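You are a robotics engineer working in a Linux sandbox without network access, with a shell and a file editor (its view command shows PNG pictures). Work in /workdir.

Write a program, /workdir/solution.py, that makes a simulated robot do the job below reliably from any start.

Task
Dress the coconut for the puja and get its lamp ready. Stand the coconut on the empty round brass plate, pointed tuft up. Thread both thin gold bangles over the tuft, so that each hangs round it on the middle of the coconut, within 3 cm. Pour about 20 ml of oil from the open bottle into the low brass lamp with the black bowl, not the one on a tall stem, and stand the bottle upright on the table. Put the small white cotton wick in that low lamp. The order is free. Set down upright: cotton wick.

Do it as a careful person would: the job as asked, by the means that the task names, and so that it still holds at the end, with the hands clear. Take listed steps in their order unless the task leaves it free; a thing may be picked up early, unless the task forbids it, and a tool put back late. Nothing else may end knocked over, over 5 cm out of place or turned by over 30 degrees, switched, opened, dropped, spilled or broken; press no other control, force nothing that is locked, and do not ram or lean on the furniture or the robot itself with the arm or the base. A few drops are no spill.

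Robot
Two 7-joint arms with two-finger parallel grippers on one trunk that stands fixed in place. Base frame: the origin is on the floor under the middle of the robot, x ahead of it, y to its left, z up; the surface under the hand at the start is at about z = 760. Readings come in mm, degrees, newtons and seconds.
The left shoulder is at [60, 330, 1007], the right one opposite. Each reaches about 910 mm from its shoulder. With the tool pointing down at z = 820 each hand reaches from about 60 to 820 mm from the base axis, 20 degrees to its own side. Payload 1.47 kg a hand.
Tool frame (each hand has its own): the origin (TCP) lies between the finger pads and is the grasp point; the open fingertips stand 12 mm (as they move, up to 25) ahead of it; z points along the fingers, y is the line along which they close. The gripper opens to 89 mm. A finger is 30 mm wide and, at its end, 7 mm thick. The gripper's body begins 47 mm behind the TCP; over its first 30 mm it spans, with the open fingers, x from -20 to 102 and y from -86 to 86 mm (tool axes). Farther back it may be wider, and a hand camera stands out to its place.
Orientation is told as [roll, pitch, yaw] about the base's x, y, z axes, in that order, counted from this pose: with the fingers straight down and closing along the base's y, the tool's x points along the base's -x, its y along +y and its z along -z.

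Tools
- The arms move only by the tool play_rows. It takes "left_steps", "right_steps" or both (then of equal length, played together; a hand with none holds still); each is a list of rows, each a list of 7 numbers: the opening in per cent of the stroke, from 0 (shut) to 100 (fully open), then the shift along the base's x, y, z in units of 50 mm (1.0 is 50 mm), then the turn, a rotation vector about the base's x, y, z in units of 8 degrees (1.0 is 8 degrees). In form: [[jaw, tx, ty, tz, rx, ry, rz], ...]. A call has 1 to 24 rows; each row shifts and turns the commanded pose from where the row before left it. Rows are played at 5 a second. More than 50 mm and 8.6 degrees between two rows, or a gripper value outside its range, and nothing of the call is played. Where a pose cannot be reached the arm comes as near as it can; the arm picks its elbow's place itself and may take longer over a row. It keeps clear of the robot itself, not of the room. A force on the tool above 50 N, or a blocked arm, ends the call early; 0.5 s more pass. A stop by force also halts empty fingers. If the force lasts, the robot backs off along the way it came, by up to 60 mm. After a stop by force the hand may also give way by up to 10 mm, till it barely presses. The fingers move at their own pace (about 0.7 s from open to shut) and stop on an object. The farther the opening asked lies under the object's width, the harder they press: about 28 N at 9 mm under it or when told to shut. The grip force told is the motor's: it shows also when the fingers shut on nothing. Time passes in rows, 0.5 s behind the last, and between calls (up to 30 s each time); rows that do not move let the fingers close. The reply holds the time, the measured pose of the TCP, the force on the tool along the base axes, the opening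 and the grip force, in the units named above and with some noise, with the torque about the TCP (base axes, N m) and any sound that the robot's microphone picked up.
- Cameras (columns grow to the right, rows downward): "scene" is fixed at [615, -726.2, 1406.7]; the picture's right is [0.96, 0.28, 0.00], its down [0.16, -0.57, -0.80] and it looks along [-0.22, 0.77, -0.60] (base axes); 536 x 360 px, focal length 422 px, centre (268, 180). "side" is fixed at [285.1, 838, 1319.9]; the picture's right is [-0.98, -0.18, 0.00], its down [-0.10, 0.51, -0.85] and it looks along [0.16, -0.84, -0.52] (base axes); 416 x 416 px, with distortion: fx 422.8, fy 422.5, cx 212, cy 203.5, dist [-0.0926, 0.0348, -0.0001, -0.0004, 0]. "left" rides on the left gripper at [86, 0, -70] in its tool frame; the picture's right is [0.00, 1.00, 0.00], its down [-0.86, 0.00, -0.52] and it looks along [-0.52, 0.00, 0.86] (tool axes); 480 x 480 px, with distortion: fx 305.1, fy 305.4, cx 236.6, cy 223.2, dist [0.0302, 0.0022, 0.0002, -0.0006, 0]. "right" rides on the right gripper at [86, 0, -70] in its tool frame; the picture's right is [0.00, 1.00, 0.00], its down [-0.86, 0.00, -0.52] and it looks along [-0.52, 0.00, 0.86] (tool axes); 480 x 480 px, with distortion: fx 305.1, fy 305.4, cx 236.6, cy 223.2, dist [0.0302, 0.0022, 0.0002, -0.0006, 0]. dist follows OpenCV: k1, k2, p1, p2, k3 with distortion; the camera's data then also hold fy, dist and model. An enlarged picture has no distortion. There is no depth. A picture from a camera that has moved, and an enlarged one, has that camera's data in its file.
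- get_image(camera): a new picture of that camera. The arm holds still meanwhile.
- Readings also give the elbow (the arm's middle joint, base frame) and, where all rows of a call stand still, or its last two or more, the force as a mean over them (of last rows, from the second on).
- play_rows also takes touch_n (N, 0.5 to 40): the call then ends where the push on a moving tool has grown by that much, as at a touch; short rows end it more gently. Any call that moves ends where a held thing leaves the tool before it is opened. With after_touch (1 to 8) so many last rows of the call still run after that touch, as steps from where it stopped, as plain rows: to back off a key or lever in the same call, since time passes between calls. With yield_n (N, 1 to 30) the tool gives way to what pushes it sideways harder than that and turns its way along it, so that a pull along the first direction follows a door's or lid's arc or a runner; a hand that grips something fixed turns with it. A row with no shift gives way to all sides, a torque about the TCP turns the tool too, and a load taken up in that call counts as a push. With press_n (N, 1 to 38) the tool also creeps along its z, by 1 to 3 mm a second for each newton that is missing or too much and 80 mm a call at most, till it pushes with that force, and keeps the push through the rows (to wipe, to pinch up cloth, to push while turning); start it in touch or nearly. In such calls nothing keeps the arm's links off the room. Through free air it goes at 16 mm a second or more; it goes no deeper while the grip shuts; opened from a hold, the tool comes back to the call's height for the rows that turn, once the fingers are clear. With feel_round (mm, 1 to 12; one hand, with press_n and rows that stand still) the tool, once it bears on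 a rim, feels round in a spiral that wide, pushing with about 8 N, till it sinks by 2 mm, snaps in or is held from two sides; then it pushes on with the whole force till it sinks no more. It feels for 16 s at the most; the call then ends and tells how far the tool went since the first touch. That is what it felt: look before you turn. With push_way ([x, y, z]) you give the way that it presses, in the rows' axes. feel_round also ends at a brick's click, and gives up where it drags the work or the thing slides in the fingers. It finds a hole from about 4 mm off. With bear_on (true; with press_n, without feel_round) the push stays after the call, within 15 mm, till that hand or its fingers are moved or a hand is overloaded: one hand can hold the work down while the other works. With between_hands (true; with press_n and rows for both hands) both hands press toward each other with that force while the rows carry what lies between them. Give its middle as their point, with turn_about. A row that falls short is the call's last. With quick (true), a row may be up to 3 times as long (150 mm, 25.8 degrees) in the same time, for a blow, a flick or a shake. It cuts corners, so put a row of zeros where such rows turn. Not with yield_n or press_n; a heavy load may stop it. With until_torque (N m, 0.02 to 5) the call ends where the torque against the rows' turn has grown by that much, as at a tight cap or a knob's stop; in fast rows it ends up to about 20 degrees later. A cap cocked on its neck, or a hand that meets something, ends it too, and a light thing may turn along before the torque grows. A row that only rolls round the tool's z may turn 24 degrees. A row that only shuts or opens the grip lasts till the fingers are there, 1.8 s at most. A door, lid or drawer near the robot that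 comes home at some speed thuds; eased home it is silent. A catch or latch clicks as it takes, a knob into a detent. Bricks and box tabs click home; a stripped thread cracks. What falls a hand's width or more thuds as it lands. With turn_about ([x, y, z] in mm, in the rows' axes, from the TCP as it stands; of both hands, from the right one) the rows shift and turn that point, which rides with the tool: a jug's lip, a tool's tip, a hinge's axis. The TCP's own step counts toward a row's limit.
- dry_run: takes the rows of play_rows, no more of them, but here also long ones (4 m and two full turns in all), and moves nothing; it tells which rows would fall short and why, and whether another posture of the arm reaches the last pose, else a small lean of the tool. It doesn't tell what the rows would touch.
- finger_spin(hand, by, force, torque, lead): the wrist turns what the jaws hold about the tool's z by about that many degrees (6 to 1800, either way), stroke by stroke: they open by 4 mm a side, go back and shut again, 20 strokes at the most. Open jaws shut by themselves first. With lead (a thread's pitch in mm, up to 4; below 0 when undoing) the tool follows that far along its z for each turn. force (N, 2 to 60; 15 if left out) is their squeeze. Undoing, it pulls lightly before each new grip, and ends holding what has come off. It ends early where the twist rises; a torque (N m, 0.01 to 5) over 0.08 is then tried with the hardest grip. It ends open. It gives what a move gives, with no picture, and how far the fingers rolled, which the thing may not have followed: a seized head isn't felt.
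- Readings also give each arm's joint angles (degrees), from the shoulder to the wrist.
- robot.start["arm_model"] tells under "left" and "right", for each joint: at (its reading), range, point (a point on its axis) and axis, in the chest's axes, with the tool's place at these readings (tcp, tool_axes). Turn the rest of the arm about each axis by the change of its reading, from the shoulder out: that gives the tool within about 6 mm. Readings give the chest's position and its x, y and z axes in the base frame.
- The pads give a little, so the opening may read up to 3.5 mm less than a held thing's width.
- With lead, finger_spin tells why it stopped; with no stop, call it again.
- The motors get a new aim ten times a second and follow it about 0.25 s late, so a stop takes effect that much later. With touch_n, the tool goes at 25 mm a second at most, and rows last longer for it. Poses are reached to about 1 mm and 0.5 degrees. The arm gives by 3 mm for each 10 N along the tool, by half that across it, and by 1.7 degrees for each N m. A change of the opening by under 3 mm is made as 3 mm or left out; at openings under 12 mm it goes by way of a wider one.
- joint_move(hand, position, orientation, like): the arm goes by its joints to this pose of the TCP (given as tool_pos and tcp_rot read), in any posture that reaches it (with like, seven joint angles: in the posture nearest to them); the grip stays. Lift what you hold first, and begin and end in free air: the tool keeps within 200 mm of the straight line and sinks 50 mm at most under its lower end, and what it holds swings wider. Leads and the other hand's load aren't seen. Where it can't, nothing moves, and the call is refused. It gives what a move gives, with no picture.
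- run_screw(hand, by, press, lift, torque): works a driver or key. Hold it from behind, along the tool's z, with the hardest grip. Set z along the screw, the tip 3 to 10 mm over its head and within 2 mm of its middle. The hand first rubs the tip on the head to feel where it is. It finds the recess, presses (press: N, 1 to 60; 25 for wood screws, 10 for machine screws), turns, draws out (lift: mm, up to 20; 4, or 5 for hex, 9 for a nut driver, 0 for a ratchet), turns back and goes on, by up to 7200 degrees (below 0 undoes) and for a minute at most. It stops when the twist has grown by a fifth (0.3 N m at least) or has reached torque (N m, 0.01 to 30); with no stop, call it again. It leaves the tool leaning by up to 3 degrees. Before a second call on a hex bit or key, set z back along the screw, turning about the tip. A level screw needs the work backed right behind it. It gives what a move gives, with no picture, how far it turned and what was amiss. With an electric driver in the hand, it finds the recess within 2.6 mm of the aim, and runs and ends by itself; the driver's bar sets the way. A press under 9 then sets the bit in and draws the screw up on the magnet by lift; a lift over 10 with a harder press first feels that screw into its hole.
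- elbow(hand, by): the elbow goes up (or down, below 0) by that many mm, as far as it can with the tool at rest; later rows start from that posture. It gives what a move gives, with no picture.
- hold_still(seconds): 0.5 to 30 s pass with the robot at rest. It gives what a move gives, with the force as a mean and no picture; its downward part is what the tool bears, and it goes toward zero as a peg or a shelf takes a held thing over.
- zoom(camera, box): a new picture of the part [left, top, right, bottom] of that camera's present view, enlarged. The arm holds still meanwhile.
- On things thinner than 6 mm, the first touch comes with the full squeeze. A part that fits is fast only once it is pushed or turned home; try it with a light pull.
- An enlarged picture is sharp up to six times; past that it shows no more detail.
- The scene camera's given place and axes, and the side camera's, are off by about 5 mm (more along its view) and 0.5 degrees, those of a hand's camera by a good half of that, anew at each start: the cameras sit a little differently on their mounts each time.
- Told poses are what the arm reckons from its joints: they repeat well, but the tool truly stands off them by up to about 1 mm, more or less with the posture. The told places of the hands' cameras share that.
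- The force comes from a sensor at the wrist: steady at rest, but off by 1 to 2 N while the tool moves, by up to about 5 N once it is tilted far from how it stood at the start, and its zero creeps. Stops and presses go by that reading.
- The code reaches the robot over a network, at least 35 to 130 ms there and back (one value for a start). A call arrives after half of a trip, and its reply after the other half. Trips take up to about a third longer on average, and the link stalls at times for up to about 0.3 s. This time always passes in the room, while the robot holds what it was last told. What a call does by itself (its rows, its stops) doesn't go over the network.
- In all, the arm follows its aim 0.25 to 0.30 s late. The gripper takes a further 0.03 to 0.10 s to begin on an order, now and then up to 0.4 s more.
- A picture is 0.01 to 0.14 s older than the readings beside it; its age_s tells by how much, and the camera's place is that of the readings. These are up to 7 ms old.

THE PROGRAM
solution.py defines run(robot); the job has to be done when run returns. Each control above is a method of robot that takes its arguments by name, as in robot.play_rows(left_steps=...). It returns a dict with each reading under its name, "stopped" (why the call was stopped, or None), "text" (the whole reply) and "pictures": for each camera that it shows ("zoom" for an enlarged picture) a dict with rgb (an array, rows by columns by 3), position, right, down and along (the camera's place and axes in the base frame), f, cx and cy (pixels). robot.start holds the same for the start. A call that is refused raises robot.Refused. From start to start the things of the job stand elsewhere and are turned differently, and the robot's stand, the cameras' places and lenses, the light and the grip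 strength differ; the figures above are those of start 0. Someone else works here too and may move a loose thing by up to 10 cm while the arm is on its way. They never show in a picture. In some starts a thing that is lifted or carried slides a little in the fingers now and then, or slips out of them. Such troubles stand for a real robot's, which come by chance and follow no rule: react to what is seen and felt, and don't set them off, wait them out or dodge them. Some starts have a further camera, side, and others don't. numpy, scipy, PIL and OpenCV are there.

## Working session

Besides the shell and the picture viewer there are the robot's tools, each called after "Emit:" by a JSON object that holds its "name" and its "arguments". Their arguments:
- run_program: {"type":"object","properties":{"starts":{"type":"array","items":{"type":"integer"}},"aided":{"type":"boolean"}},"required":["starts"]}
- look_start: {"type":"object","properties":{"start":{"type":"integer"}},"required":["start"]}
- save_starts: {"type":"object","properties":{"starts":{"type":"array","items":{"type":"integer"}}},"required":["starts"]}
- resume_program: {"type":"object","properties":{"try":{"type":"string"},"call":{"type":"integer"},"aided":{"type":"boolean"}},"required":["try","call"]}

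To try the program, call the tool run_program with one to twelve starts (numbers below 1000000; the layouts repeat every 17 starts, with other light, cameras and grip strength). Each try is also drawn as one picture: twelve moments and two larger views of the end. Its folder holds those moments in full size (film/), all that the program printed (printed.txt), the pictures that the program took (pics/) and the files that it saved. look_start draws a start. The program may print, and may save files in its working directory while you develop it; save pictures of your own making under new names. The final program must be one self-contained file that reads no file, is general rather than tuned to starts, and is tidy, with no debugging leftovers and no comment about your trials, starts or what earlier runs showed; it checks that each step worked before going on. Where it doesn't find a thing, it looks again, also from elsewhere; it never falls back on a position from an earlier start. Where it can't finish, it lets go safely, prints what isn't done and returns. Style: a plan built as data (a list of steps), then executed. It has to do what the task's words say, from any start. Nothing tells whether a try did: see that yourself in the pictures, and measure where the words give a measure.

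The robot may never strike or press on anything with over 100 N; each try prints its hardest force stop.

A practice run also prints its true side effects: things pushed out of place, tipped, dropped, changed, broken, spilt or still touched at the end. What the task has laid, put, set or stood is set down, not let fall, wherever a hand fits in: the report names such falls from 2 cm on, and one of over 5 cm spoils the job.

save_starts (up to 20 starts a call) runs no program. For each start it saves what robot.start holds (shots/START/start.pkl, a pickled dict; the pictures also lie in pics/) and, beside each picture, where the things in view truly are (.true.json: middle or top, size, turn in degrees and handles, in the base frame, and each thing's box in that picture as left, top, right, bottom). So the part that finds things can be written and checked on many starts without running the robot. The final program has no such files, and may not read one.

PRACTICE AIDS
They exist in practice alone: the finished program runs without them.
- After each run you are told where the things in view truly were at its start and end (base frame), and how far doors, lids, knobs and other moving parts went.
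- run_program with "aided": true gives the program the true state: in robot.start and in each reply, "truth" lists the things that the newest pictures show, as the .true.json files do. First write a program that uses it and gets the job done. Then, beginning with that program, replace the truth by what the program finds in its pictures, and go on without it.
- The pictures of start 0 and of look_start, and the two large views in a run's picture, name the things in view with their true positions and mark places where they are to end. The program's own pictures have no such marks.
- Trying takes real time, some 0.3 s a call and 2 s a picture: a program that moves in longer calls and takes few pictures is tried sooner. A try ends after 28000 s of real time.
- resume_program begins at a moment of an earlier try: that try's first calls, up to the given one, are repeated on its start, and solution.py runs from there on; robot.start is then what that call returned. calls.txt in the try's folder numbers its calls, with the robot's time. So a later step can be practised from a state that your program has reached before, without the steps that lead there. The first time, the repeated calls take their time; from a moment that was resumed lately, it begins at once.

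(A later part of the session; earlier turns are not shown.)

```bash
cd /workdir; cat src/c_move.py src/d_scene.py
```

```text
# ---------------------------------------------------------------- moving

CAMERA = np.array([86.0, 0.0, -70.0])   # a hand's camera, in its tool frame
CAMERA_LEAN = 31                        # the tilt at which that camera looks straight down
STROKE = 89.0                           # the widest opening
HIGH = TABLE + 205                      # a tool at this height passes over all the things
ELBOW_ROOM = 380                        # how far to the side an idle hand keeps from a working one
SHOULDERS = {"left": np.array([60.0, 330.0, 1007.0]), "right": np.array([60.0, -330.0, 1007.0])}


class Pose(namedtuple("Pose", "at heading tilt")):
    """A tool with its camera toward `heading` and its fingers raised that way by `tilt` from straight down."""

    @classmethod
    def placing(cls, local, at, heading, tilt):
        """The pose that puts a point of the tool at a place."""
        return cls(at - cls(at, heading, tilt).axes @ local, heading, tilt)

    @property
    def axes(self):
        cos, sin = math.cos(math.radians(self.tilt)), math.sin(math.radians(self.tilt))
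        x, z = cos * way(self.heading) + sin * UP, sin * way(self.heading) - cos * UP
        return np.column_stack([x, way(self.heading - 90), z])

    def shifted(self, shift):
        return self._replace(at=self.at + shift)

    def at_height(self, z):
        return self._replace(at=above(self.at, z))

    def toward(self, other, share):
        return Pose(*(a + (b - a) * share for a, b in zip(self, other)))


def fingertips(opening):
    """How far the fingertips stand ahead of the tool's centre."""
    return float(np.interp(opening, [27, 49, 62, 71, 80, 89], [25, 23.1, 20.5, 18.6, 15.6, 12]))


def eased(count):
    """Shares of a way that starts and ends gently."""
    return (1 - np.cos(np.linspace(0, math.pi, count + 1)[1:])) / 2


class Hand:
    """One arm: its readings and the pose that it was last sent to."""

    def __init__(self, name, readings):
        self.name, self.readings = name, readings
        self.shoulder = SHOULDERS[name]
        self.side = 1 if name == "left" else -1
        self.opening = STROKE
        self.take_stand()

    def read(self, what):
        return np.asarray(self.readings[f"{self.name}_{what}"], float)

    def facing(self, spot):
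        return bearing(self.shoulder, spot)

    def misses(self, pose):
        return np.linalg.norm(self.read("tool_pos") - pose.at)

    def take_stand(self):
        """Go on from where the tool is; the last joint tells how far round it has wound."""
        at = self.read("tool_pos")
        self.axes = Rotation.from_euler("xyz", self.read("tcp_rot"), degrees=True).as_matrix() * [-1, 1, -1]
        heading = bearing((0, 0), self.axes[:, 1]) + 90
        tilt = math.degrees(math.atan2(self.axes[:, 2] @ way(heading), -self.axes[2, 2]))
        wound = self.facing(at) + self.side * self.read("joint angles")[6]
        self.pose = Pose(at, heading + 360 * round((wound - heading) / 360), tilt)

    def rows(self, path):
        rows, at, axes = [], self.pose.at, self.axes
        for pose in path:
            turn = Rotation.from_matrix(pose.axes @ axes.T).as_rotvec(degrees=True)
            rows.append([100 * self.opening / STROKE, *((pose.at - at) / 50).tolist(), *(turn / 8).tolist()])
            at, axes = pose.at, pose.axes
        return rows


class Body:
    """The robot's controls, in terms of poses."""

    def __init__(self, robot):
        self.robot = robot
        self.readings = dict(robot.start)
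        self.hands = [Hand(name, self.readings) for name in ("left", "right")]

    def other(self, hand):
        return self.hands[hand is self.hands[0]]

    def nearest(self, spot):
        return min(self.hands, key=lambda hand: apart(hand.shoulder, spot))

    def play(self, paths, **options):
        """Take hands along paths of equal length; returns why that ended early, if it did."""
        for first in range(0, len(next(iter(paths.values()))), 24):
            parts = {hand: path[first:first + 24] for hand, path in paths.items()}
            reply = self.robot.play_rows(**{f"{hand.name}_steps": hand.rows(part) for hand, part in parts.items()},
                                         **options)
            self.readings.update(reply)
            stopped = reply["stopped"]
            if "out of reach" in reply["text"] and any(hand.misses(part[-1]) > 6 for hand, part in parts.items()):
                stopped = stopped or "a pose is out of reach"
            for hand, part in parts.items():
                hand.pose, hand.axes = part[-1], part[-1].axes
                if stopped:
                    hand.take_stand()
            if stopped:
                return stopped
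        return None

    def follow(self, paths, **options):
        stopped = self.play(paths, **options)
        ensure(not stopped, stopped)

    def move(self, goals, speed=45, spin=7.5, **options):
        """Take hands straight to their goals, by at most `speed` mm and `spin` degrees a row."""
        span = max(max(np.linalg.norm(goal.at - hand.pose.at) / speed,
                       math.hypot(goal.heading - hand.pose.heading, goal.tilt - hand.pose.tilt) / spin)
                   for hand, goal in goals.items())
        shares = eased(max(1, math.ceil(span * math.pi / 2)))
        self.follow({hand: [hand.pose.toward(goal, share) for share in shares] for hand, goal in goals.items()},
                    **options)

    def travel(self, goals, **options):
        """Like move, but up and over all the things; an idle hand makes way."""
        if len(goals) == 1:
            (hand, goal), = goals.items()
            idle = self.other(hand)
            lacking = ELBOW_ROOM - idle.side * (idle.pose.at[1] - goal.at[1])
            if lacking > 0:
                goals = {hand: goal, idle: idle.pose.shifted(lacking * way(90 * idle.side))}
        low = {hand: hand.pose.at_height(HIGH) for hand in goals if hand.pose.at[2] < HIGH - 1}
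        if low:
            self.move(low, speed=30)
        self.move({hand: goal.at_height(max(HIGH, goal.at[2])) for hand, goal in goals.items()}, **options)
        for hand in goals:
            if hand.misses(hand.pose) > 2.5:
                hand.take_stand()
        if any(np.linalg.norm(goal.at - hand.pose.at) > 1 for hand, goal in goals.items()):
            self.move(goals, speed=25)

    def unfold(self, hand, pose, posture):
        """Go by the joints to a pose high in the air, so that the arm is in a known posture."""
        turn = Rotation.from_matrix(pose.axes * [-1, 1, -1]).as_euler("xyz", degrees=True)
        with suppress(self.robot.Refused):
            self.readings.update(self.robot.joint_move(hand=hand.name, position=pose.at.tolist(),
                                                       orientation=turn.tolist(), like=posture))
            hand.take_stand()
            dbg('unfolded', hand.name, hand.pose, hand.read('joint angles'), self.readings['t'], self.readings['stopped'])

    def feel_down(self, hand, depth, speed=1.5, force=2.5):
        """Lower a hand by up to `depth`; returns whether it touched something on the way."""
        start, count = hand.pose, max(1, math.ceil(depth / speed))
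        path = [start.shifted(-UP * depth * (row + 1) / count) for row in range(count)]
        stopped = self.play({hand: path}, touch_n=force)
        ensure(not stopped or "as much as was asked" in stopped, stopped)
        return bool(stopped)

    def grip(self, hand, opening):
        """Set the fingers; returns the opening that they come to."""
        hand.opening = opening
        self.play({hand: [hand.pose]})
        return float(hand.read("width"))

    def forces(self, seconds):
        """The mean force on each tool while the robot stands still."""
        self.readings.update(self.robot.hold_still(seconds=seconds))
        return {hand: hand.read("mean force") for hand in self.hands}

    def reaches(self, paths):
        reply = self.robot.dry_run(**{f"{hand.name}_steps": hand.rows(path) for hand, path in paths.items()})
        dbg('dry', {k: v for k, v in reply.items() if 'short' in k})
        return not any("would fall short" in key for key in reply)

    def look(self, hand):
        return View(self.robot.get_image(camera=hand.name)["pictures"][hand.name])

    def look_closely(self, hand, spot, radius):
        """An enlarged view of what lies round a point."""
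        x, y, z = hand.pose.axes.T @ (spot - hand.pose.at) - CAMERA
        cos, sin = math.cos(math.radians(CAMERA_LEAN)), math.sin(math.radians(CAMERA_LEAN))
        down, depth = -cos * x - sin * z, cos * z - sin * x
        picture = self.robot.start["pictures"][hand.name]
        size = min(np.shape(picture["rgb"])[:2])
        half = min(picture["f"] * radius / depth, size / 2 - 1)
        u, v = np.clip([picture["cx"] + picture["f"] * y / depth, picture["cy"] + picture["f"] * down / depth],
                       half, size - half)
        box = [float(edge) for edge in (u - half, v - half, u + half, v + half)]
        return View(self.robot.zoom(camera=hand.name, box=box)["pictures"]["zoom"])


# ---------------------------------------------------------------- the table and the room on it

# Each thing as stacked cylinders (radius, height), to keep the hands clear of it.
SHAPES = {
    "plate": [(90, 18)],
    "lamp": [(47, 43), (9, 52)],
    "bottle": [(26, 110), (16, 149)],
    "coconut": [(54, 80), (44, 104), (27, 128), (13, 161)],
    "bangle": [(35, 6)],
    "wick": [(9, 29)],
}
BANGLES = 2
WORK_AREA = (np.array([540.0, 0.0, TABLE]), (250, 650))   # its middle and half its size
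CELL = 5.0


def hand_balls(opening):
    """Balls (x, y, z, radius) in the tool frame that fill the hand and the wrist."""
    tip, pad = fingertips(opening), opening / 2
    link = np.interp(opening, [30, STROKE], [56, 76]), np.interp(opening, [30, STROKE], [-47, -70])
    paired = [(11, pad + 4, tip - 4, 5), (-11, pad + 4, tip - 4, 5), (0, pad + 4, tip - 25, 14),
              (0, pad + 7, tip - 45, 15), (0, *link, 12), (3, 28, -75, 28), (0, 22, -120, 36), (45, 55, -247, 78)]
    single = [(3, 0, -75, 28), (-42, 0, -101, 25), (93, 0, -83, 21), (60, 0, -108, 12),
              (0, 0, -170, 50), (0, 0, -245, 60)]
    return np.array(paired + [(x, -y, z, radius) for x, y, z, radius in paired] + single, float)


def bulky(mask):
    """What is left of a map of cells without its pinholes and its small patches."""
    for change, size in ((cv2.MORPH_CLOSE, 3), (cv2.MORPH_OPEN, 15)):
        mask = cv2.morphologyEx(mask.astype(np.uint8), change, cv2.getStructuringElement(cv2.MORPH_ELLIPSE, (size, size)))
    return mask > 0


def distances(mask):
    """How far each cell is from the nearest one outside the mask."""
    return CELL * cv2.distanceTransform(mask.astype(np.uint8), cv2.DIST_L2, 5)


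def overlap(kind, place, other_kind, other_place):
    """Whether two things could not both stand at these places."""
    room = SHAPES[kind][0][0] + SHAPES[other_kind][0][0] - 25
    return apart(place, other_place) < room and {kind, other_kind} != {"coconut", "plate"}


class Scene:
    """Where the things stand, where the table is bare and where the other things are: low dishes, the tall red box."""

    def __init__(self):
        self.things = {kind: [] for kind in MARKS}
        self.cells = level_grid(*WORK_AREA, CELL)
        self.bare = self.clutter = None

    def __getitem__(self, kind):
        return self.things[kind][0]

    def survey(self, views):
        """Map the table from views of all of it; returns the kinds of things that they show."""
        def anywhere(*names):
            return np.max([view.sample(view.colours[name], self.cells) for view in views for name in names], 0) > 0.5

        x, y = self.cells[:, 0, 0], self.cells[0, :, 1]
        wood = anywhere("wood")
        edge = x[np.argmax(wood[:, np.abs(y) < 500].mean(1) > 0.4)]
        shown = []
        for kind, mark in MARKS.items():
            sightings = [seen for view in views for seen in view.find(mark, *WORK_AREA, step=1.5)]
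            dbg(kind, [(round(s.score, 2), s.at[:2].round().tolist()) for s in sightings])
            places = []
            for seen in sorted(sightings, key=lambda seen: -seen.score):
                if (seen.at[0] > edge and len(places) < (BANGLES if kind == "bangle" else 1)
                        and not any(overlap(kind, seen.at, *other) for other in shown)):
                    places.append(seen.at)
                    shown.append((kind, seen.at))
            if places or kind in ("bangle", "wick"):
                self.things[kind] = places
        other = ~anywhere("flat", "brass", "husk") & (self.cells[..., 0] > edge)
        for plate in self.things["plate"]:
            other &= np.linalg.norm(self.cells - plate, axis=-1) > 90
        tall = other & (anywhere("red") | ~anywhere("flat", "solid"))
        self.clutter = [(height, distances(~bulky(mask))) for height, mask in ((35, other), (115, tall))]
        self.bare = distances(np.pad(wood, 1))[1:-1, 1:-1]
        dbg('edge', edge)
        return {kind for kind, _ in shown}

    def note(self, kind, place):
        """Correct the place of the thing of this kind that was known to be nearest."""
        others = sorted(self.things[kind], key=lambda known: apart(known, place))[1:]
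        self.things[kind] = [place] + others

    def crowding(self, poses, opening, but=(), load=()):
        """By how many mm a hand at these poses, with the balls of its load, comes too near to things."""
        balls = np.vstack([hand_balls(opening), np.reshape(load, (-1, 4))])
        centres = np.concatenate([pose.at + balls[:, :3] @ pose.axes.T for pose in poses])
        radii = np.tile(balls[:, 3], len(poses))
        cell = np.round((centres - self.cells[0, 0])[:, :2] / CELL).astype(int)
        row, column = np.clip(cell, 0, np.subtract(self.bare.shape, 1)).T
        blocks = [(free[row, column], TABLE + height) for height, free in self.clutter]
        blocks += [(np.linalg.norm(centres[:, :2] - place[:2], axis=1) - radius, place[2] + height)
                   for kind, places in self.things.items() if kind not in but
                   for place in places for radius, height in SHAPES[kind]]
        gap = 15.0
        for aside, top in blocks:
            over = centres[:, 2] - top
            outside = np.hypot(np.maximum(aside, 0), np.maximum(over, 0))
            gap = min(gap, np.min(outside + np.minimum(np.maximum(aside, over), 0) - radii))
        return 15.0 - gap


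def strain(hand, pose):
    """By how many mm a pose takes the wrist out of the range where the arm works well."""
    reach = np.linalg.norm(pose.at - 247 * pose.axes[:, 2] - hand.shoulder)
    return max(0.0, 350 - reach, reach - 640)
```

```bash
cd /workdir; cat src/f_job.py
```

```text
# ---------------------------------------------------------------- the job

# Places to see the table from, as (x, y to the hand's own side, z, tilt); the hands rest at the first.
LOOKOUTS = [(400, 280, 1250, 37), (520, 480, 1180, 28), (520, 150, 1180, 28), (400, 330, 1110, 28)]

BOTTLE_TILT, BOTTLE_GRIP, BOTTLE_TOP, BOTTLE_MOUTH = 65, 72, 148, 12.6
BOTTLE_HELD = 44                              # a narrower grip has slid up to the bottle's neck
BOTTLE_BRINK = 82                             # tipped so far, it does not pour yet
CRADLE_TILT, CRADLE_HEIGHT, CRADLE_OVER = 52, 45, 160
CRADLE_CORNER = np.array([15.0, 0.0, 12.0])   # between the upper corners of the open fingertips
CRADLE_WIDE, CRADLE_NEAR, CRADLE_FORCE = 56, 33, 10
CRADLE_POSTURE = [0, 20, 0, 110, 60, 65, -125]   # joint angles with the elbow and the wrist high
CENTRED = 18                                  # so near the plate's middle the coconut is well placed
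PLATE_FLOOR, LAMP_FLOOR = 4, 22
WICK_GRIP = 37                                # the tool's height over the foot of the wick it holds
BANGLE_SEAT = 114                             # how high on the coconut a bangle comes to rest

# Carried things as balls (x, y, z, radius) in the tool frame.
LOADS = {"wick": [(0, 0, WICK_GRIP - 8, 9)], "bangle": [(*32 * way(turn)[:2], 16, 4) for turn in range(0, 360, 20)]}

HELD_BOTTLE = MARKS["bottle"]._replace(off=[(5, 11.5), (16.5, 21)])
HUNG_BANGLE = Mark(BANGLE_SEAT + 2, "brass", (31.5, 34.5), "brass", [(18, 25)], 0.55)
OILED_WICK = Mark(5, "grey", (0, 7), "grey", [(10.5, 14)], 0.35)


class Job:
    def __init__(self, robot):
        self.body = Body(robot)
        self.scene = Scene()
        self.chance = np.random.default_rng(0)
        self.setbacks = 0      # of the step in hand
        self.oiled = False

    def ranked(self, options, cost):
        """The options, cheapest first; after a setback, others that are nearly as good get their turn."""
        return sorted(options, key=lambda option: cost(option) + 2 * self.setbacks * self.chance.random())

    # ------------------------------------------------ looking

    def withdraw(self, lookout=LOOKOUTS[0]):
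        x, y, z, tilt = lookout
        self.body.travel({hand: Pose.placing(CAMERA, np.array([x, hand.side * y, z]), 0, tilt)
                          for hand in self.body.hands})
        for hand in self.body.hands:
            if hand.opening < STROKE:
                self.body.grip(hand, STROKE)

    def survey(self, *needed):
        """Look over the table, from further places until the needed things are seen."""
        views = []
        for lookout in LOOKOUTS:
            self.withdraw(lookout)
            views += [self.body.look(hand) for hand in self.body.hands]
            missing = set(needed) - self.scene.survey(views)
            if not missing:
                break
        if len(views) > 2:
            self.withdraw()
        ensure(not missing, f"could not find the {' and the '.join(sorted(missing))}")

    def confirm(self, view, kind, slack, mark=None):
        """The exact place of a thing that should still be about where it was last seen."""
        known, slack = self.scene[kind], slack + 1.5 * self.setbacks
        found = view.find(mark or MARKS[kind], known, slack + 4, sizes=NEAR_SIZES)
        dbg('confirm', kind, known.round(1), found[:1])
        ensure(found and apart(found[0].at, known) < slack, f"the {kind} is not where it was")
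        self.scene.note(kind, found[0].at)
        return found[0].at

    def from_above(self, hand, spot):
        """An enlarged view from straight over a place on the table."""
        self.body.travel({hand: Pose.placing(CAMERA, above(spot, TABLE + 345), hand.facing(spot), 22)})
        return self.body.look_closely(hand, spot + 40 * UP, 145)

    def inspect(self, hand, kind):
        return self.confirm(self.from_above(hand, self.scene[kind]), kind, 40)

    def roomiest(self, hand, at, opening, but):
        """The pose, fingers down, that leaves a hand the most room at a point."""
        def cost(pose):
            return (self.scene.crowding([pose, pose.shifted(50 * UP)], opening, but)
                    + abs(pose.heading - hand.facing(at)) / 60)
        best = self.ranked([Pose(at, hand.facing(at) + turn, 0) for turn in range(-150, 151, 10)], cost)[0]
        dbg('roomiest', hand.name, best, round(cost(best), 1))
        return best

    def close_in(self, hand, kind, pose):
        """Come down over a small thing with the fingers open, looking at it on the way."""
        self.body.travel({hand: pose.at_height(HIGH)})
        place = self.confirm(self.body.look_closely(hand, self.scene[kind], 75), kind, 15)
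        self.body.move({hand: pose._replace(at=above(place, TABLE + 75))}, speed=25)
        return self.confirm(self.body.look_closely(hand, place, 60), kind, 8)

    def carry_low(self, hand, goal, kind):
        """Bring a small thing over a goal, no higher than the things on the way require."""
        for z in np.arange(max(hand.pose.at[2], goal.at[2]) + 15, HIGH + 25, 10):
            path = [hand.pose.toward(goal, share).at_height(z) for share in np.linspace(0, 1, 30)]
            if self.scene.crowding(path, hand.read("width"), [kind], LOADS[kind]) < 2:
                break
        dbg('carry at', z)
        self.body.move({hand: hand.pose.at_height(hand.pose.at[2] + 12)}, speed=6)
        self.body.move({hand: path[0]}, speed=20)
        self.body.move({hand: path[-1]}, speed=30)

    # ------------------------------------------------ the oil

    def pour_oil(self, ml):
        self.survey("bottle", "lamp")
        body, hand = self.body, self.body.nearest(self.scene["lamp"])
        if not self.oiled:
            watcher = body.other(hand)
            bottle, lamp = self.inspect(hand, "bottle"), self.inspect(hand, "lamp")
            grasp, heading = self.plan_pour(hand, bottle, lamp)
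            body.travel({hand: self.before(grasp).at_height(HIGH), watcher: Gauge.stand(watcher, lamp)})
            gauge = Gauge(body, watcher, lamp)
            try:
                held_lip = self.take_bottle(hand, grasp)
                self.empty_into_lamp(hand, gauge, grasp, heading, held_lip, ml)
            finally:
                self.stand_bottle(hand, grasp)
        self.inspect(hand, "bottle")

    def see_bottle(self):
        self.survey("bottle")

    @staticmethod
    def before(grasp, share=1.0):
        return grasp.shifted(share * (40 * UP - 85 * way(grasp.heading)))

    @staticmethod
    def lip_in_hand(grasp, foot):
        """The pouring edge of an upright bottle that stands at `foot`, in the tool frame."""
        return grasp.axes.T @ (foot + BOTTLE_TOP * UP + BOTTLE_MOUTH * way(grasp.heading) - grasp.at)

    @staticmethod
    def tipped(lip, lamp, heading, angle):
        """The pose that tips the bottle by an angle, its lip as low over the lamp as its body allows."""
        back = np.interp(angle, [0, 30, 60], [60, 30, 8])
        height = np.interp(angle, [0, 30, 60, 75, 90, 105], [208, 165, 112, 85, 68, 64])
        return Pose.placing(lip, lamp - back * way(heading) + height * UP, heading, BOTTLE_TILT - angle)

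    def plan_pour(self, hand, bottle, lamp):
        """The grasp and the heading to pour along; both come from the side, where the wrist turns freely."""
        turns = [-hand.side * turn for turn in range(45, 121, 15)]
        grasps = [Pose(bottle + BOTTLE_GRIP * UP - 5 * way(heading), heading, BOTTLE_TILT)
                  for heading in hand.facing(bottle) + np.array(turns)]
        lip = self.lip_in_hand(grasps[0], bottle)
        pours = [[self.tipped(lip, lamp, hand.facing(lamp) + turn, angle) for angle in (0, 30, 60, 80, 100)]
                 for turn in turns]

        def cost(poses, spot, but):
            return (3 * self.scene.crowding(poses, STROKE, but) + max(strain(hand, pose) for pose in poses)
                    + abs(abs(poses[0].heading - hand.facing(spot)) - 60) / 10)

        options = [(cost([grasp, self.before(grasp)], bottle, ["bottle"]), grasp) for grasp in grasps]
        ways = [(cost(poses, lamp, ["bottle", "lamp"]), poses) for poses in pours]
        pairs = [(a + b, grasp, poses) for a, grasp in options for b, poses in ways]
        for total, grasp, poses in self.ranked(pairs, lambda pair: pair[0])[:12]:
            dbg('pour plan', round(total, 1), grasp, poses[0].heading)
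            before = self.before(grasp)
            if self.body.reaches({hand: [before.at_height(HIGH), before, grasp, grasp.shifted(60 * UP), *poses]}):
                return grasp, poses[0].heading
        raise Setback("found no way to hold the bottle over the lamp")

    def take_bottle(self, hand, grasp):
        """Grip and lift the bottle; returns a function that looks where its lip now is in the tool frame."""
        body = self.body
        body.move({hand: self.before(grasp)}, speed=25)
        for share in (0.6, 0.0):
            self.confirm(body.look(hand), "bottle", 14)
            body.move({hand: self.before(grasp, share)}, speed=10, touch_n=5)
        self.confirm(body.look(hand), "bottle", 12)
        ensure(BOTTLE_HELD < body.grip(hand, 0) < 54, "the fingers did not close on the bottle")
        camera, foot = body.look(hand).camera, grasp.at + 5 * way(grasp.heading) - BOTTLE_GRIP * UP

        def foot_by_collar():
            """Where the bottle would stand if the hand, with its camera, were back at the grasp."""
            view = body.look(hand)
            view.camera = camera
            found = [seen for slid in range(-10, 31, 2) for seen in view.find(HELD_BOTTLE, foot - slid * UP, 16)[:1]]
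            ensure(found and hand.read("width") > BOTTLE_HELD, "the bottle has slid down in the fingers")
            best = max(found, key=lambda seen: seen.score)
            dbg('in hand', round(best.score, 2), (best.at - foot).round(1))
            return best.at

        error = foot_by_collar() - foot
        body.move({hand: grasp.shifted(12 * UP)}, speed=6)
        return lambda: self.lip_in_hand(grasp, foot_by_collar() - error)

    def empty_into_lamp(self, hand, gauge, grasp, heading, held_lip, ml):
        body, lamp = self.body, self.scene["lamp"]
        body.move({hand: grasp.shifted(60 * UP)}, speed=15)
        body.move({hand: self.tipped(held_lip(), lamp, heading, 0)}, speed=25, spin=6)
        lip, angle = held_lip(), 0.0

        def tip(to, spin):
            nonlocal angle
            count = max(1, math.ceil(abs(to - angle) / spin))
            path = [self.tipped(lip, lamp, heading, angle + (to - angle) * share) for share in eased(count)]
            try:
                body.follow({hand: path})
            finally:
                angle = BOTTLE_TILT - hand.pose.tilt
            ensure(hand.read("width") > BOTTLE_HELD, "the bottle has slid down in the fingers")

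        try:
            for stage in (25, 50):
                tip(stage, 3.5)
                lip = held_lip()
            brink = BOTTLE_BRINK
            for _ in range(4):
                poured = gauge.read()
                dbg('poured', poured, brink)
                if poured > ml - 2.5:
                    self.oiled = True
                    return
                tip(brink, 2)
                flow, clock = 0.0, body.readings["t"]
                while poured + 0.9 * flow < ml and angle < 104:
                    tip(angle + (np.clip(0.2 * (1.4 - flow), -0.3, 0.25) if poured else 0.5), 2)
                    level = max(poured, gauge.read())
                    flow = 0.35 * flow + 0.65 * (level - poured) / (body.readings["t"] - clock)
                    poured, clock = level, body.readings["t"]
                    dbg('pour', clock, round(angle, 2), round(poured, 1), round(flow, 2))
                brink = angle - 2
                tip(angle - 12, 6)
                body.forces(2.0)
            raise Setback("the bottle gives too little oil")
        finally:
            tip(0, 3.5)

    def stand_bottle(self, hand, grasp):
        """Put the bottle, if it is held, back where it stood, down to a touch, and back away."""
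        body = self.body
        if hand.opening < STROKE and hand.read("width") > 15:
            if apart(hand.pose.at, grasp.at) > 10:
                over = grasp.shifted((60 if hand.read("width") > BOTTLE_HELD else 125) * UP)
                with suppress(Setback):
                    body.move({hand: hand.pose.at_height(max(over.at[2], hand.pose.at[2]))}, speed=15)
                    body.move({hand: over}, speed=25, spin=6)
            with suppress(Setback):
                body.feel_down(hand, hand.pose.at[2] - grasp.at[2] + 6, speed=2.5)
        body.grip(hand, STROKE)
        body.move({hand: self.before(hand.pose)}, speed=15)

    # ------------------------------------------------ the coconut

    @staticmethod
    def half_cradle(foot, heading, radius):
        """An open hand at a coconut that stands at `foot`, its fingertips at a radius from the coconut's axis."""
        return Pose.placing(CRADLE_CORNER, foot + CRADLE_HEIGHT * UP - radius * way(heading), heading, CRADLE_TILT)

    def cradle(self, foot, axis, radius):
        return {hand: self.half_cradle(foot, axis - 90 - 90 * hand.side, radius) for hand in self.body.hands}

    def plan_cradle(self, start, end):
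        """The line along which the hands hold the coconut between them; None if they do not both reach it."""
        def stands(axis):
            return [self.cradle(start + CRADLE_OVER * UP, axis, CRADLE_WIDE), self.cradle(start, axis, CRADLE_WIDE),
                    self.cradle(start, axis, 24), self.cradle(end, axis, 24), self.cradle(end, axis, CRADLE_WIDE),
                    self.cradle(end + CRADLE_OVER * UP, axis, CRADLE_WIDE)]

        def paths(axis):
            return {hand: [stand[hand] for stand in stands(axis)] for hand in self.body.hands}

        def cost(axis):
            return abs(axis - 90) / 10 + sum(2 * self.scene.crowding(path, STROKE, ["coconut", "plate"])
                                             + max(strain(hand, pose) for pose in path) / 3
                                             for hand, path in paths(axis).items())

        dbg('cradle', [(axis, round(cost(axis), 1)) for axis in range(50, 131, 10)])
        return next((axis for axis in self.ranked(range(50, 131, 5), cost)[:6] if self.body.reaches(paths(axis))), None)

    def nudge_coconut(self, coconut, plate):
        """Slide the coconut toward the plate with the one hand that reaches it, low down so that it does not tip."""
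        body, hand, far = self.body, self.body.nearest(coconut), 70
        aim = hand.facing(coconut) + (bearing(coconut, plate) - hand.facing(coconut) + 180) % 360 - 180
        foot = coconut - 8 * UP

        def cost(heading):
            path = [self.half_cradle(foot, heading, radius) for radius in np.linspace(CRADLE_WIDE, 24 - far, 6)]
            load = [*path[0].axes.T @ (foot + 45 * UP - 32 * way(heading) - path[0].at), 45]
            return (2 * self.scene.crowding(path, STROKE, ["coconut"], load) + strain(hand, path[0]) / 3
                    + abs(heading - aim) / 5)

        heading = self.ranked(aim + np.arange(-40, 41, 10), cost)[0]
        dbg('nudge', aim, heading, cost(heading))
        body.travel({hand: self.half_cradle(coconut + CRADLE_OVER * UP, heading, CRADLE_WIDE)})
        body.move({hand: self.half_cradle(coconut + 115 * UP, heading, CRADLE_WIDE)}, speed=20)
        foot = self.confirm(body.look(hand), "coconut", 24) - 8 * UP
        body.move({hand: self.half_cradle(foot, heading, CRADLE_WIDE)}, speed=10, touch_n=5)
        try:
            body.move({hand: self.half_cradle(foot, heading, 24 - far)}, speed=4, touch_n=15)
        finally:
            self.let_go_of_coconut([hand])

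    def let_go_of_coconut(self, hands):
        """Back away; sliding down a little frees the fingers, between which the coconut may be wedged."""
        for back, rise, speed in ((6, 0, 3), (4, -6, 2), (28, 6, 6)):
            self.body.move({hand: hand.pose.shifted(rise * UP - back * way(hand.pose.heading)) for hand in hands},
                           speed=speed)
        self.body.move({hand: hand.pose.at_height(HIGH) for hand in hands}, speed=25)

    def upright_coconut(self, view):
        """Where the coconut stands: seen from above, its fibres must run out from its axis like spokes."""
        coconut = self.confirm(view, "coconut", 35)
        radius = np.arange(17, 27, 0.5)
        spokes = np.array([way(turn) for turn in range(360)])
        height = np.interp(radius, [12, 30], [140, 114])
        husk = view.sample(view.green, coconut + radius[:, None, None] * spokes + height[:, None, None] * UP)
        across, along = (np.median(np.abs(np.diff(husk, axis=axis))) for axis in (1, 0))
        dbg('spokes', across / along)
        ensure(across > 1.3 * along, "the coconut is not upright")
        return coconut

    def coconut_and_plate(self):
        self.survey("coconut", "plate")
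        hand = self.body.nearest(self.scene["coconut"])
        plate = self.inspect(hand, "plate")
        return self.upright_coconut(self.from_above(hand, self.scene["coconut"])), plate

    def stand_coconut(self):
        body = self.body
        coconut, plate = self.coconut_and_plate()
        if apart(coconut, plate) < CENTRED:
            return
        self.withdraw()
        for hand in body.hands:
            body.unfold(hand, Pose(np.array([480.0, 200 * hand.side, 1080]), -90 * hand.side, CRADLE_TILT),
                        CRADLE_POSTURE)
        axis = self.plan_cradle(coconut, plate + PLATE_FLOOR * UP)
        if axis is None:
            self.nudge_coconut(coconut, plate)
            raise Setback("only one hand reached the coconut, and has slid it nearer")
        body.travel(self.cradle(coconut + CRADLE_OVER * UP, axis, CRADLE_WIDE))
        body.move(self.cradle(coconut + 115 * UP, axis, CRADLE_WIDE), speed=20)
        coconut = np.mean([self.confirm(body.look(hand), "coconut", slack)   # each hand sees it a little too far off
                           for hand, slack in zip(body.hands, (24, 36))], axis=0)
        foot = coconut + (PLATE_FLOOR * UP if apart(coconut, plate) < 60 else 0)
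        body.move(self.cradle(foot, axis, CRADLE_WIDE), speed=10, touch_n=5)
        try:
            self.carry_coconut(foot, axis)
        finally:
            self.let_go_of_coconut(body.hands)
        ensure(apart(*self.coconut_and_plate()) < CENTRED, "the coconut is not on the middle of the plate")

    def carry_coconut(self, foot, axis):
        """Take the coconut between the open hands, carry it low to the plate and let the plate take its weight."""
        body, radius = self.body, CRADLE_NEAR
        empty = body.forces(0.5)

        def bearing_on_hands():
            """The squeeze between the hands and the weight that they carry."""
            pushes = {hand: hand.read("wrist_force") - empty[hand] for hand in body.hands}
            dbg('cradle', radius, [(hand.read('tool_pos'), p.round(1)) for hand, p in pushes.items()])
            return (sum(hand.side * push @ way(axis) for hand, push in pushes.items()) / 2,
                    -sum(push[2] for push in pushes.values()))

        body.move(self.cradle(foot, axis, radius), speed=6)
        while bearing_on_hands()[0] < CRADLE_FORCE:
            radius -= 1.5
            ensure(radius > 12, "the hands did not close on the coconut")
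            body.move(self.cradle(foot, axis, radius), speed=2)
        lift, resting = 36, foot
        try:
            body.move(self.cradle(foot + lift * UP, axis, radius), speed=7)
            ensure(bearing_on_hands()[1] > 3, "the coconut did not lift")
            for _ in range(3):
                plate = self.scene["plate"]
                body.move(self.cradle(plate + lift * UP, axis, radius), speed=18)
                ensure(bearing_on_hands()[1] > 3, "the coconut slipped from the hands")
                if self.plate_under_hands():
                    resting = self.scene["plate"] + PLATE_FLOOR * UP
                    break
            ensure(resting is not foot, "lost sight of the plate")
        finally:
            height = 16
            body.move(self.cradle(above(resting, foot[2] + lift), axis, radius), speed=18)
            body.move(self.cradle(resting + height * UP, axis, radius), speed=6)
            while bearing_on_hands()[1] > 0.8 and height > -12:
                height -= 2
                body.move(self.cradle(resting + height * UP, axis, radius), speed=2)

    def plate_under_hands(self):
        """Whether the plate, mostly hidden by the coconut, is still in its place; if not, notes where it is."""
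        known = self.scene["plate"]
        found = [seen for hand in self.body.hands
                 for seen in self.body.look(hand).find(MARKS["plate"]._replace(least=0.1), known, 115, 1.0)[:1]]
        dbg('plate under', known, found)
        if not found:
            return False
        seen = max(found, key=lambda seen: seen.score)
        if apart(seen.at, known) < 12:
            return True
        self.scene.note("plate", seen.at)
        return False

    # ------------------------------------------------ the bangles

    def take_bangle(self, hand):
        """Grip the bangle across its width, with the fingertips on the table."""
        body = self.body
        pose = self.roomiest(hand, above(self.scene["bangle"], TABLE + fingertips(STROKE)), STROKE, ["bangle"])
        bangle = self.close_in(hand, "bangle", pose)
        body.move({hand: pose._replace(at=above(bangle, pose.at[2] + 16))}, speed=15)
        ensure(body.feel_down(hand, 24) and hand.pose.at[2] < pose.at[2] + 7, "the fingers did not reach the table")
        dbg('table', hand.pose.at)
        # The fingertips advance as they close; the hand gives way so that they just brush the table.
        for rise, opening in ((4, 78), (1.5, 0)):
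            body.play({hand: [hand.pose.shifted(rise * UP)]})
            body.grip(hand, opening)

    def hang_bangle(self, hand, coconut):
        """Bring the held bangle over the tuft and lower it to a touch; if that fails, lay it back."""
        body, pick = self.body, hand.pose

        def held():
            return 62 < hand.read("width") < 72

        ensure(held(), "the fingers did not close on the bangle")
        ring = fingertips(hand.read("width"))
        over = min((Pose.placing(ring * UP, above(coconut, HIGH - 15), hand.facing(coconut), tilt) for tilt in (0, 8, 16)),
                   key=lambda pose: strain(hand, pose) + 2 * pose.tilt)
        beside = above(coconut, pick.at[2]) + min(190, apart(coconut, pick.at)) * way(bearing(coconut, pick.at))
        try:
            if apart(beside, pick.at) > 30:
                self.carry_low(hand, Pose(beside, over.heading, 0), "bangle")
            body.travel({hand: over}, speed=35)
            self.confirm(body.look(hand), "coconut", 22, MARKS["coconut"]._replace(least=0.2))
            ensure(held(), "the bangle slipped from the fingers")
            body.move({hand: hand.pose.at_height(TABLE + PLATE_FLOOR + BANGLE_SEAT + ring + 22)}, speed=10, touch_n=4)
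            ensure(body.feel_down(hand, 36, force=2), "the bangle did not meet the coconut")
            dbg('seat', hand.pose.at)
        except Setback:
            if held():
                body.travel({hand: pick.shifted(25 * UP)})
                body.feel_down(hand, 28)
            if apart(hand.pose.at, over.at) > 10:   # one that slips right over the tuft may well hang there
                raise

    def thread_bangle(self, count):
        """Hang one more bangle round the tuft, which makes `count` of them."""
        self.survey("coconut", "bangle")
        hand = self.body.nearest(self.scene["bangle"])
        coconut = self.upright_coconut(self.from_above(hand, self.scene["coconut"]))
        try:
            self.take_bangle(hand)
            self.hang_bangle(hand, coconut)
        finally:
            self.body.grip(hand, STROKE)
        hung = self.from_above(hand, coconut).find(HUNG_BANGLE, coconut, 10, sizes=NEAR_SIZES)
        dbg('hung', hung)
        ensure(hung, "the bangle is not round the tuft")
        self.survey("coconut")
        ensure(len(self.scene.things["bangle"]) <= BANGLES - count, "the bangle has fallen back on the table")

    # ------------------------------------------------ the wick

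    def handover_spot(self):
        """A bare place on the table that both hands reach, on the way from the wick to the lamp."""
        scene = self.scene

        def distance(place):
            return np.linalg.norm(scene.cells[..., :2] - place[:2], axis=-1)

        cost = distance(scene["wick"]) + 0.5 * distance(scene["lamp"]) + 40 * np.maximum(55 - scene.bare, 0)
        for hand in self.body.hands:
            cost += 10 * np.maximum(distance(hand.shoulder) - 590, 0)
        for place in scene.things["coconut"] + scene.things["bottle"] + scene.things["lamp"]:
            cost += 10 * np.maximum(160 - distance(place), 0)
        return scene.cells[np.unravel_index(cost.argmin(), cost.shape)]

    def wick_in_lamp(self, hand):
        """Whether the wick is in the lamp; seen from above, it must show no stem beside its bulb."""
        self.body.travel({hand: Pose.placing(CAMERA, self.scene["lamp"] + 320 * UP, hand.facing(self.scene["lamp"]), 22)})
        floor = self.scene["lamp"] + LAMP_FLOOR * UP
        view = self.body.look_closely(hand, floor, 55)
        found = view.find(OILED_WICK, floor, 22)
        if found:
            grid = level_grid(found[0].at + 8 * UP, 20, 0.5)
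            radius = np.linalg.norm(grid - grid[40, 40], axis=-1)
            cotton = binary_erosion(view.sample(view.colours["grey"], grid) > 0.5, iterations=3)
            stem = cotton[(radius > 11) & (radius < 18)].sum() * 0.25
            dbg('wick', found[0], 'stem', stem)
            ensure(stem < 5, "the wick lies in the lamp")
        return bool(found)

    def carry_wick(self, hand, foot, onto=None):
        """Take the wick by its stem and stand it at `foot`, which is on the thing `onto` or on the table."""
        body = self.body
        body.grip(hand, 32)
        pick = self.roomiest(hand, self.scene["wick"] + WICK_GRIP * UP, 32, ["wick"])
        pick = pick._replace(at=self.close_in(hand, "wick", pick) + WICK_GRIP * UP)
        body.move({hand: pick}, speed=8, touch_n=4)
        width = body.grip(hand, 0)
        dbg('wick width', width)
        goal = self.roomiest(hand, foot + WICK_GRIP * UP, 20, ["wick", onto])
        try:
            ensure(1.0 < width < 7, "the fingers did not close on the wick")
            self.carry_low(hand, goal, "wick")
            if onto:
                place = self.confirm(body.look(hand), onto, 16, MARKS[onto]._replace(least=0.2))
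                goal = goal._replace(at=above(place, goal.at[2]))
            ensure(hand.read("width") > 1.0, "the wick slipped from the fingers")
        except Setback:
            goal = pick
            if hand.read("width") > 1.0:
                self.carry_low(hand, goal, "wick")
            raise
        finally:
            if hand.read("width") > 1.0:
                body.move({hand: goal.shifted(12 * UP)}, speed=12)
                touched = body.feel_down(hand, 16, speed=1, force=1.5)
                dbg('wick down', touched, hand.pose.at, goal.at)
            body.grip(hand, 20)
            body.move({hand: hand.pose.shifted(30 * UP)}, speed=8)

    def place_wick(self):
        self.survey("lamp")
        if not self.scene.things["wick"]:
            if self.wick_in_lamp(self.body.nearest(self.scene["lamp"])):
                return
            self.survey("wick", "lamp")
        hand = self.body.nearest(self.scene["lamp"])
        if apart(hand.shoulder, self.scene["wick"]) > 650:
            self.carry_wick(self.body.other(hand), self.handover_spot())
            self.survey("wick", "lamp")
        lamp = self.inspect(hand, "lamp")
        self.carry_wick(hand, lamp + LAMP_FLOOR * UP, "lamp")
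        ensure(self.wick_in_lamp(hand), "the wick is not in the lamp")
```

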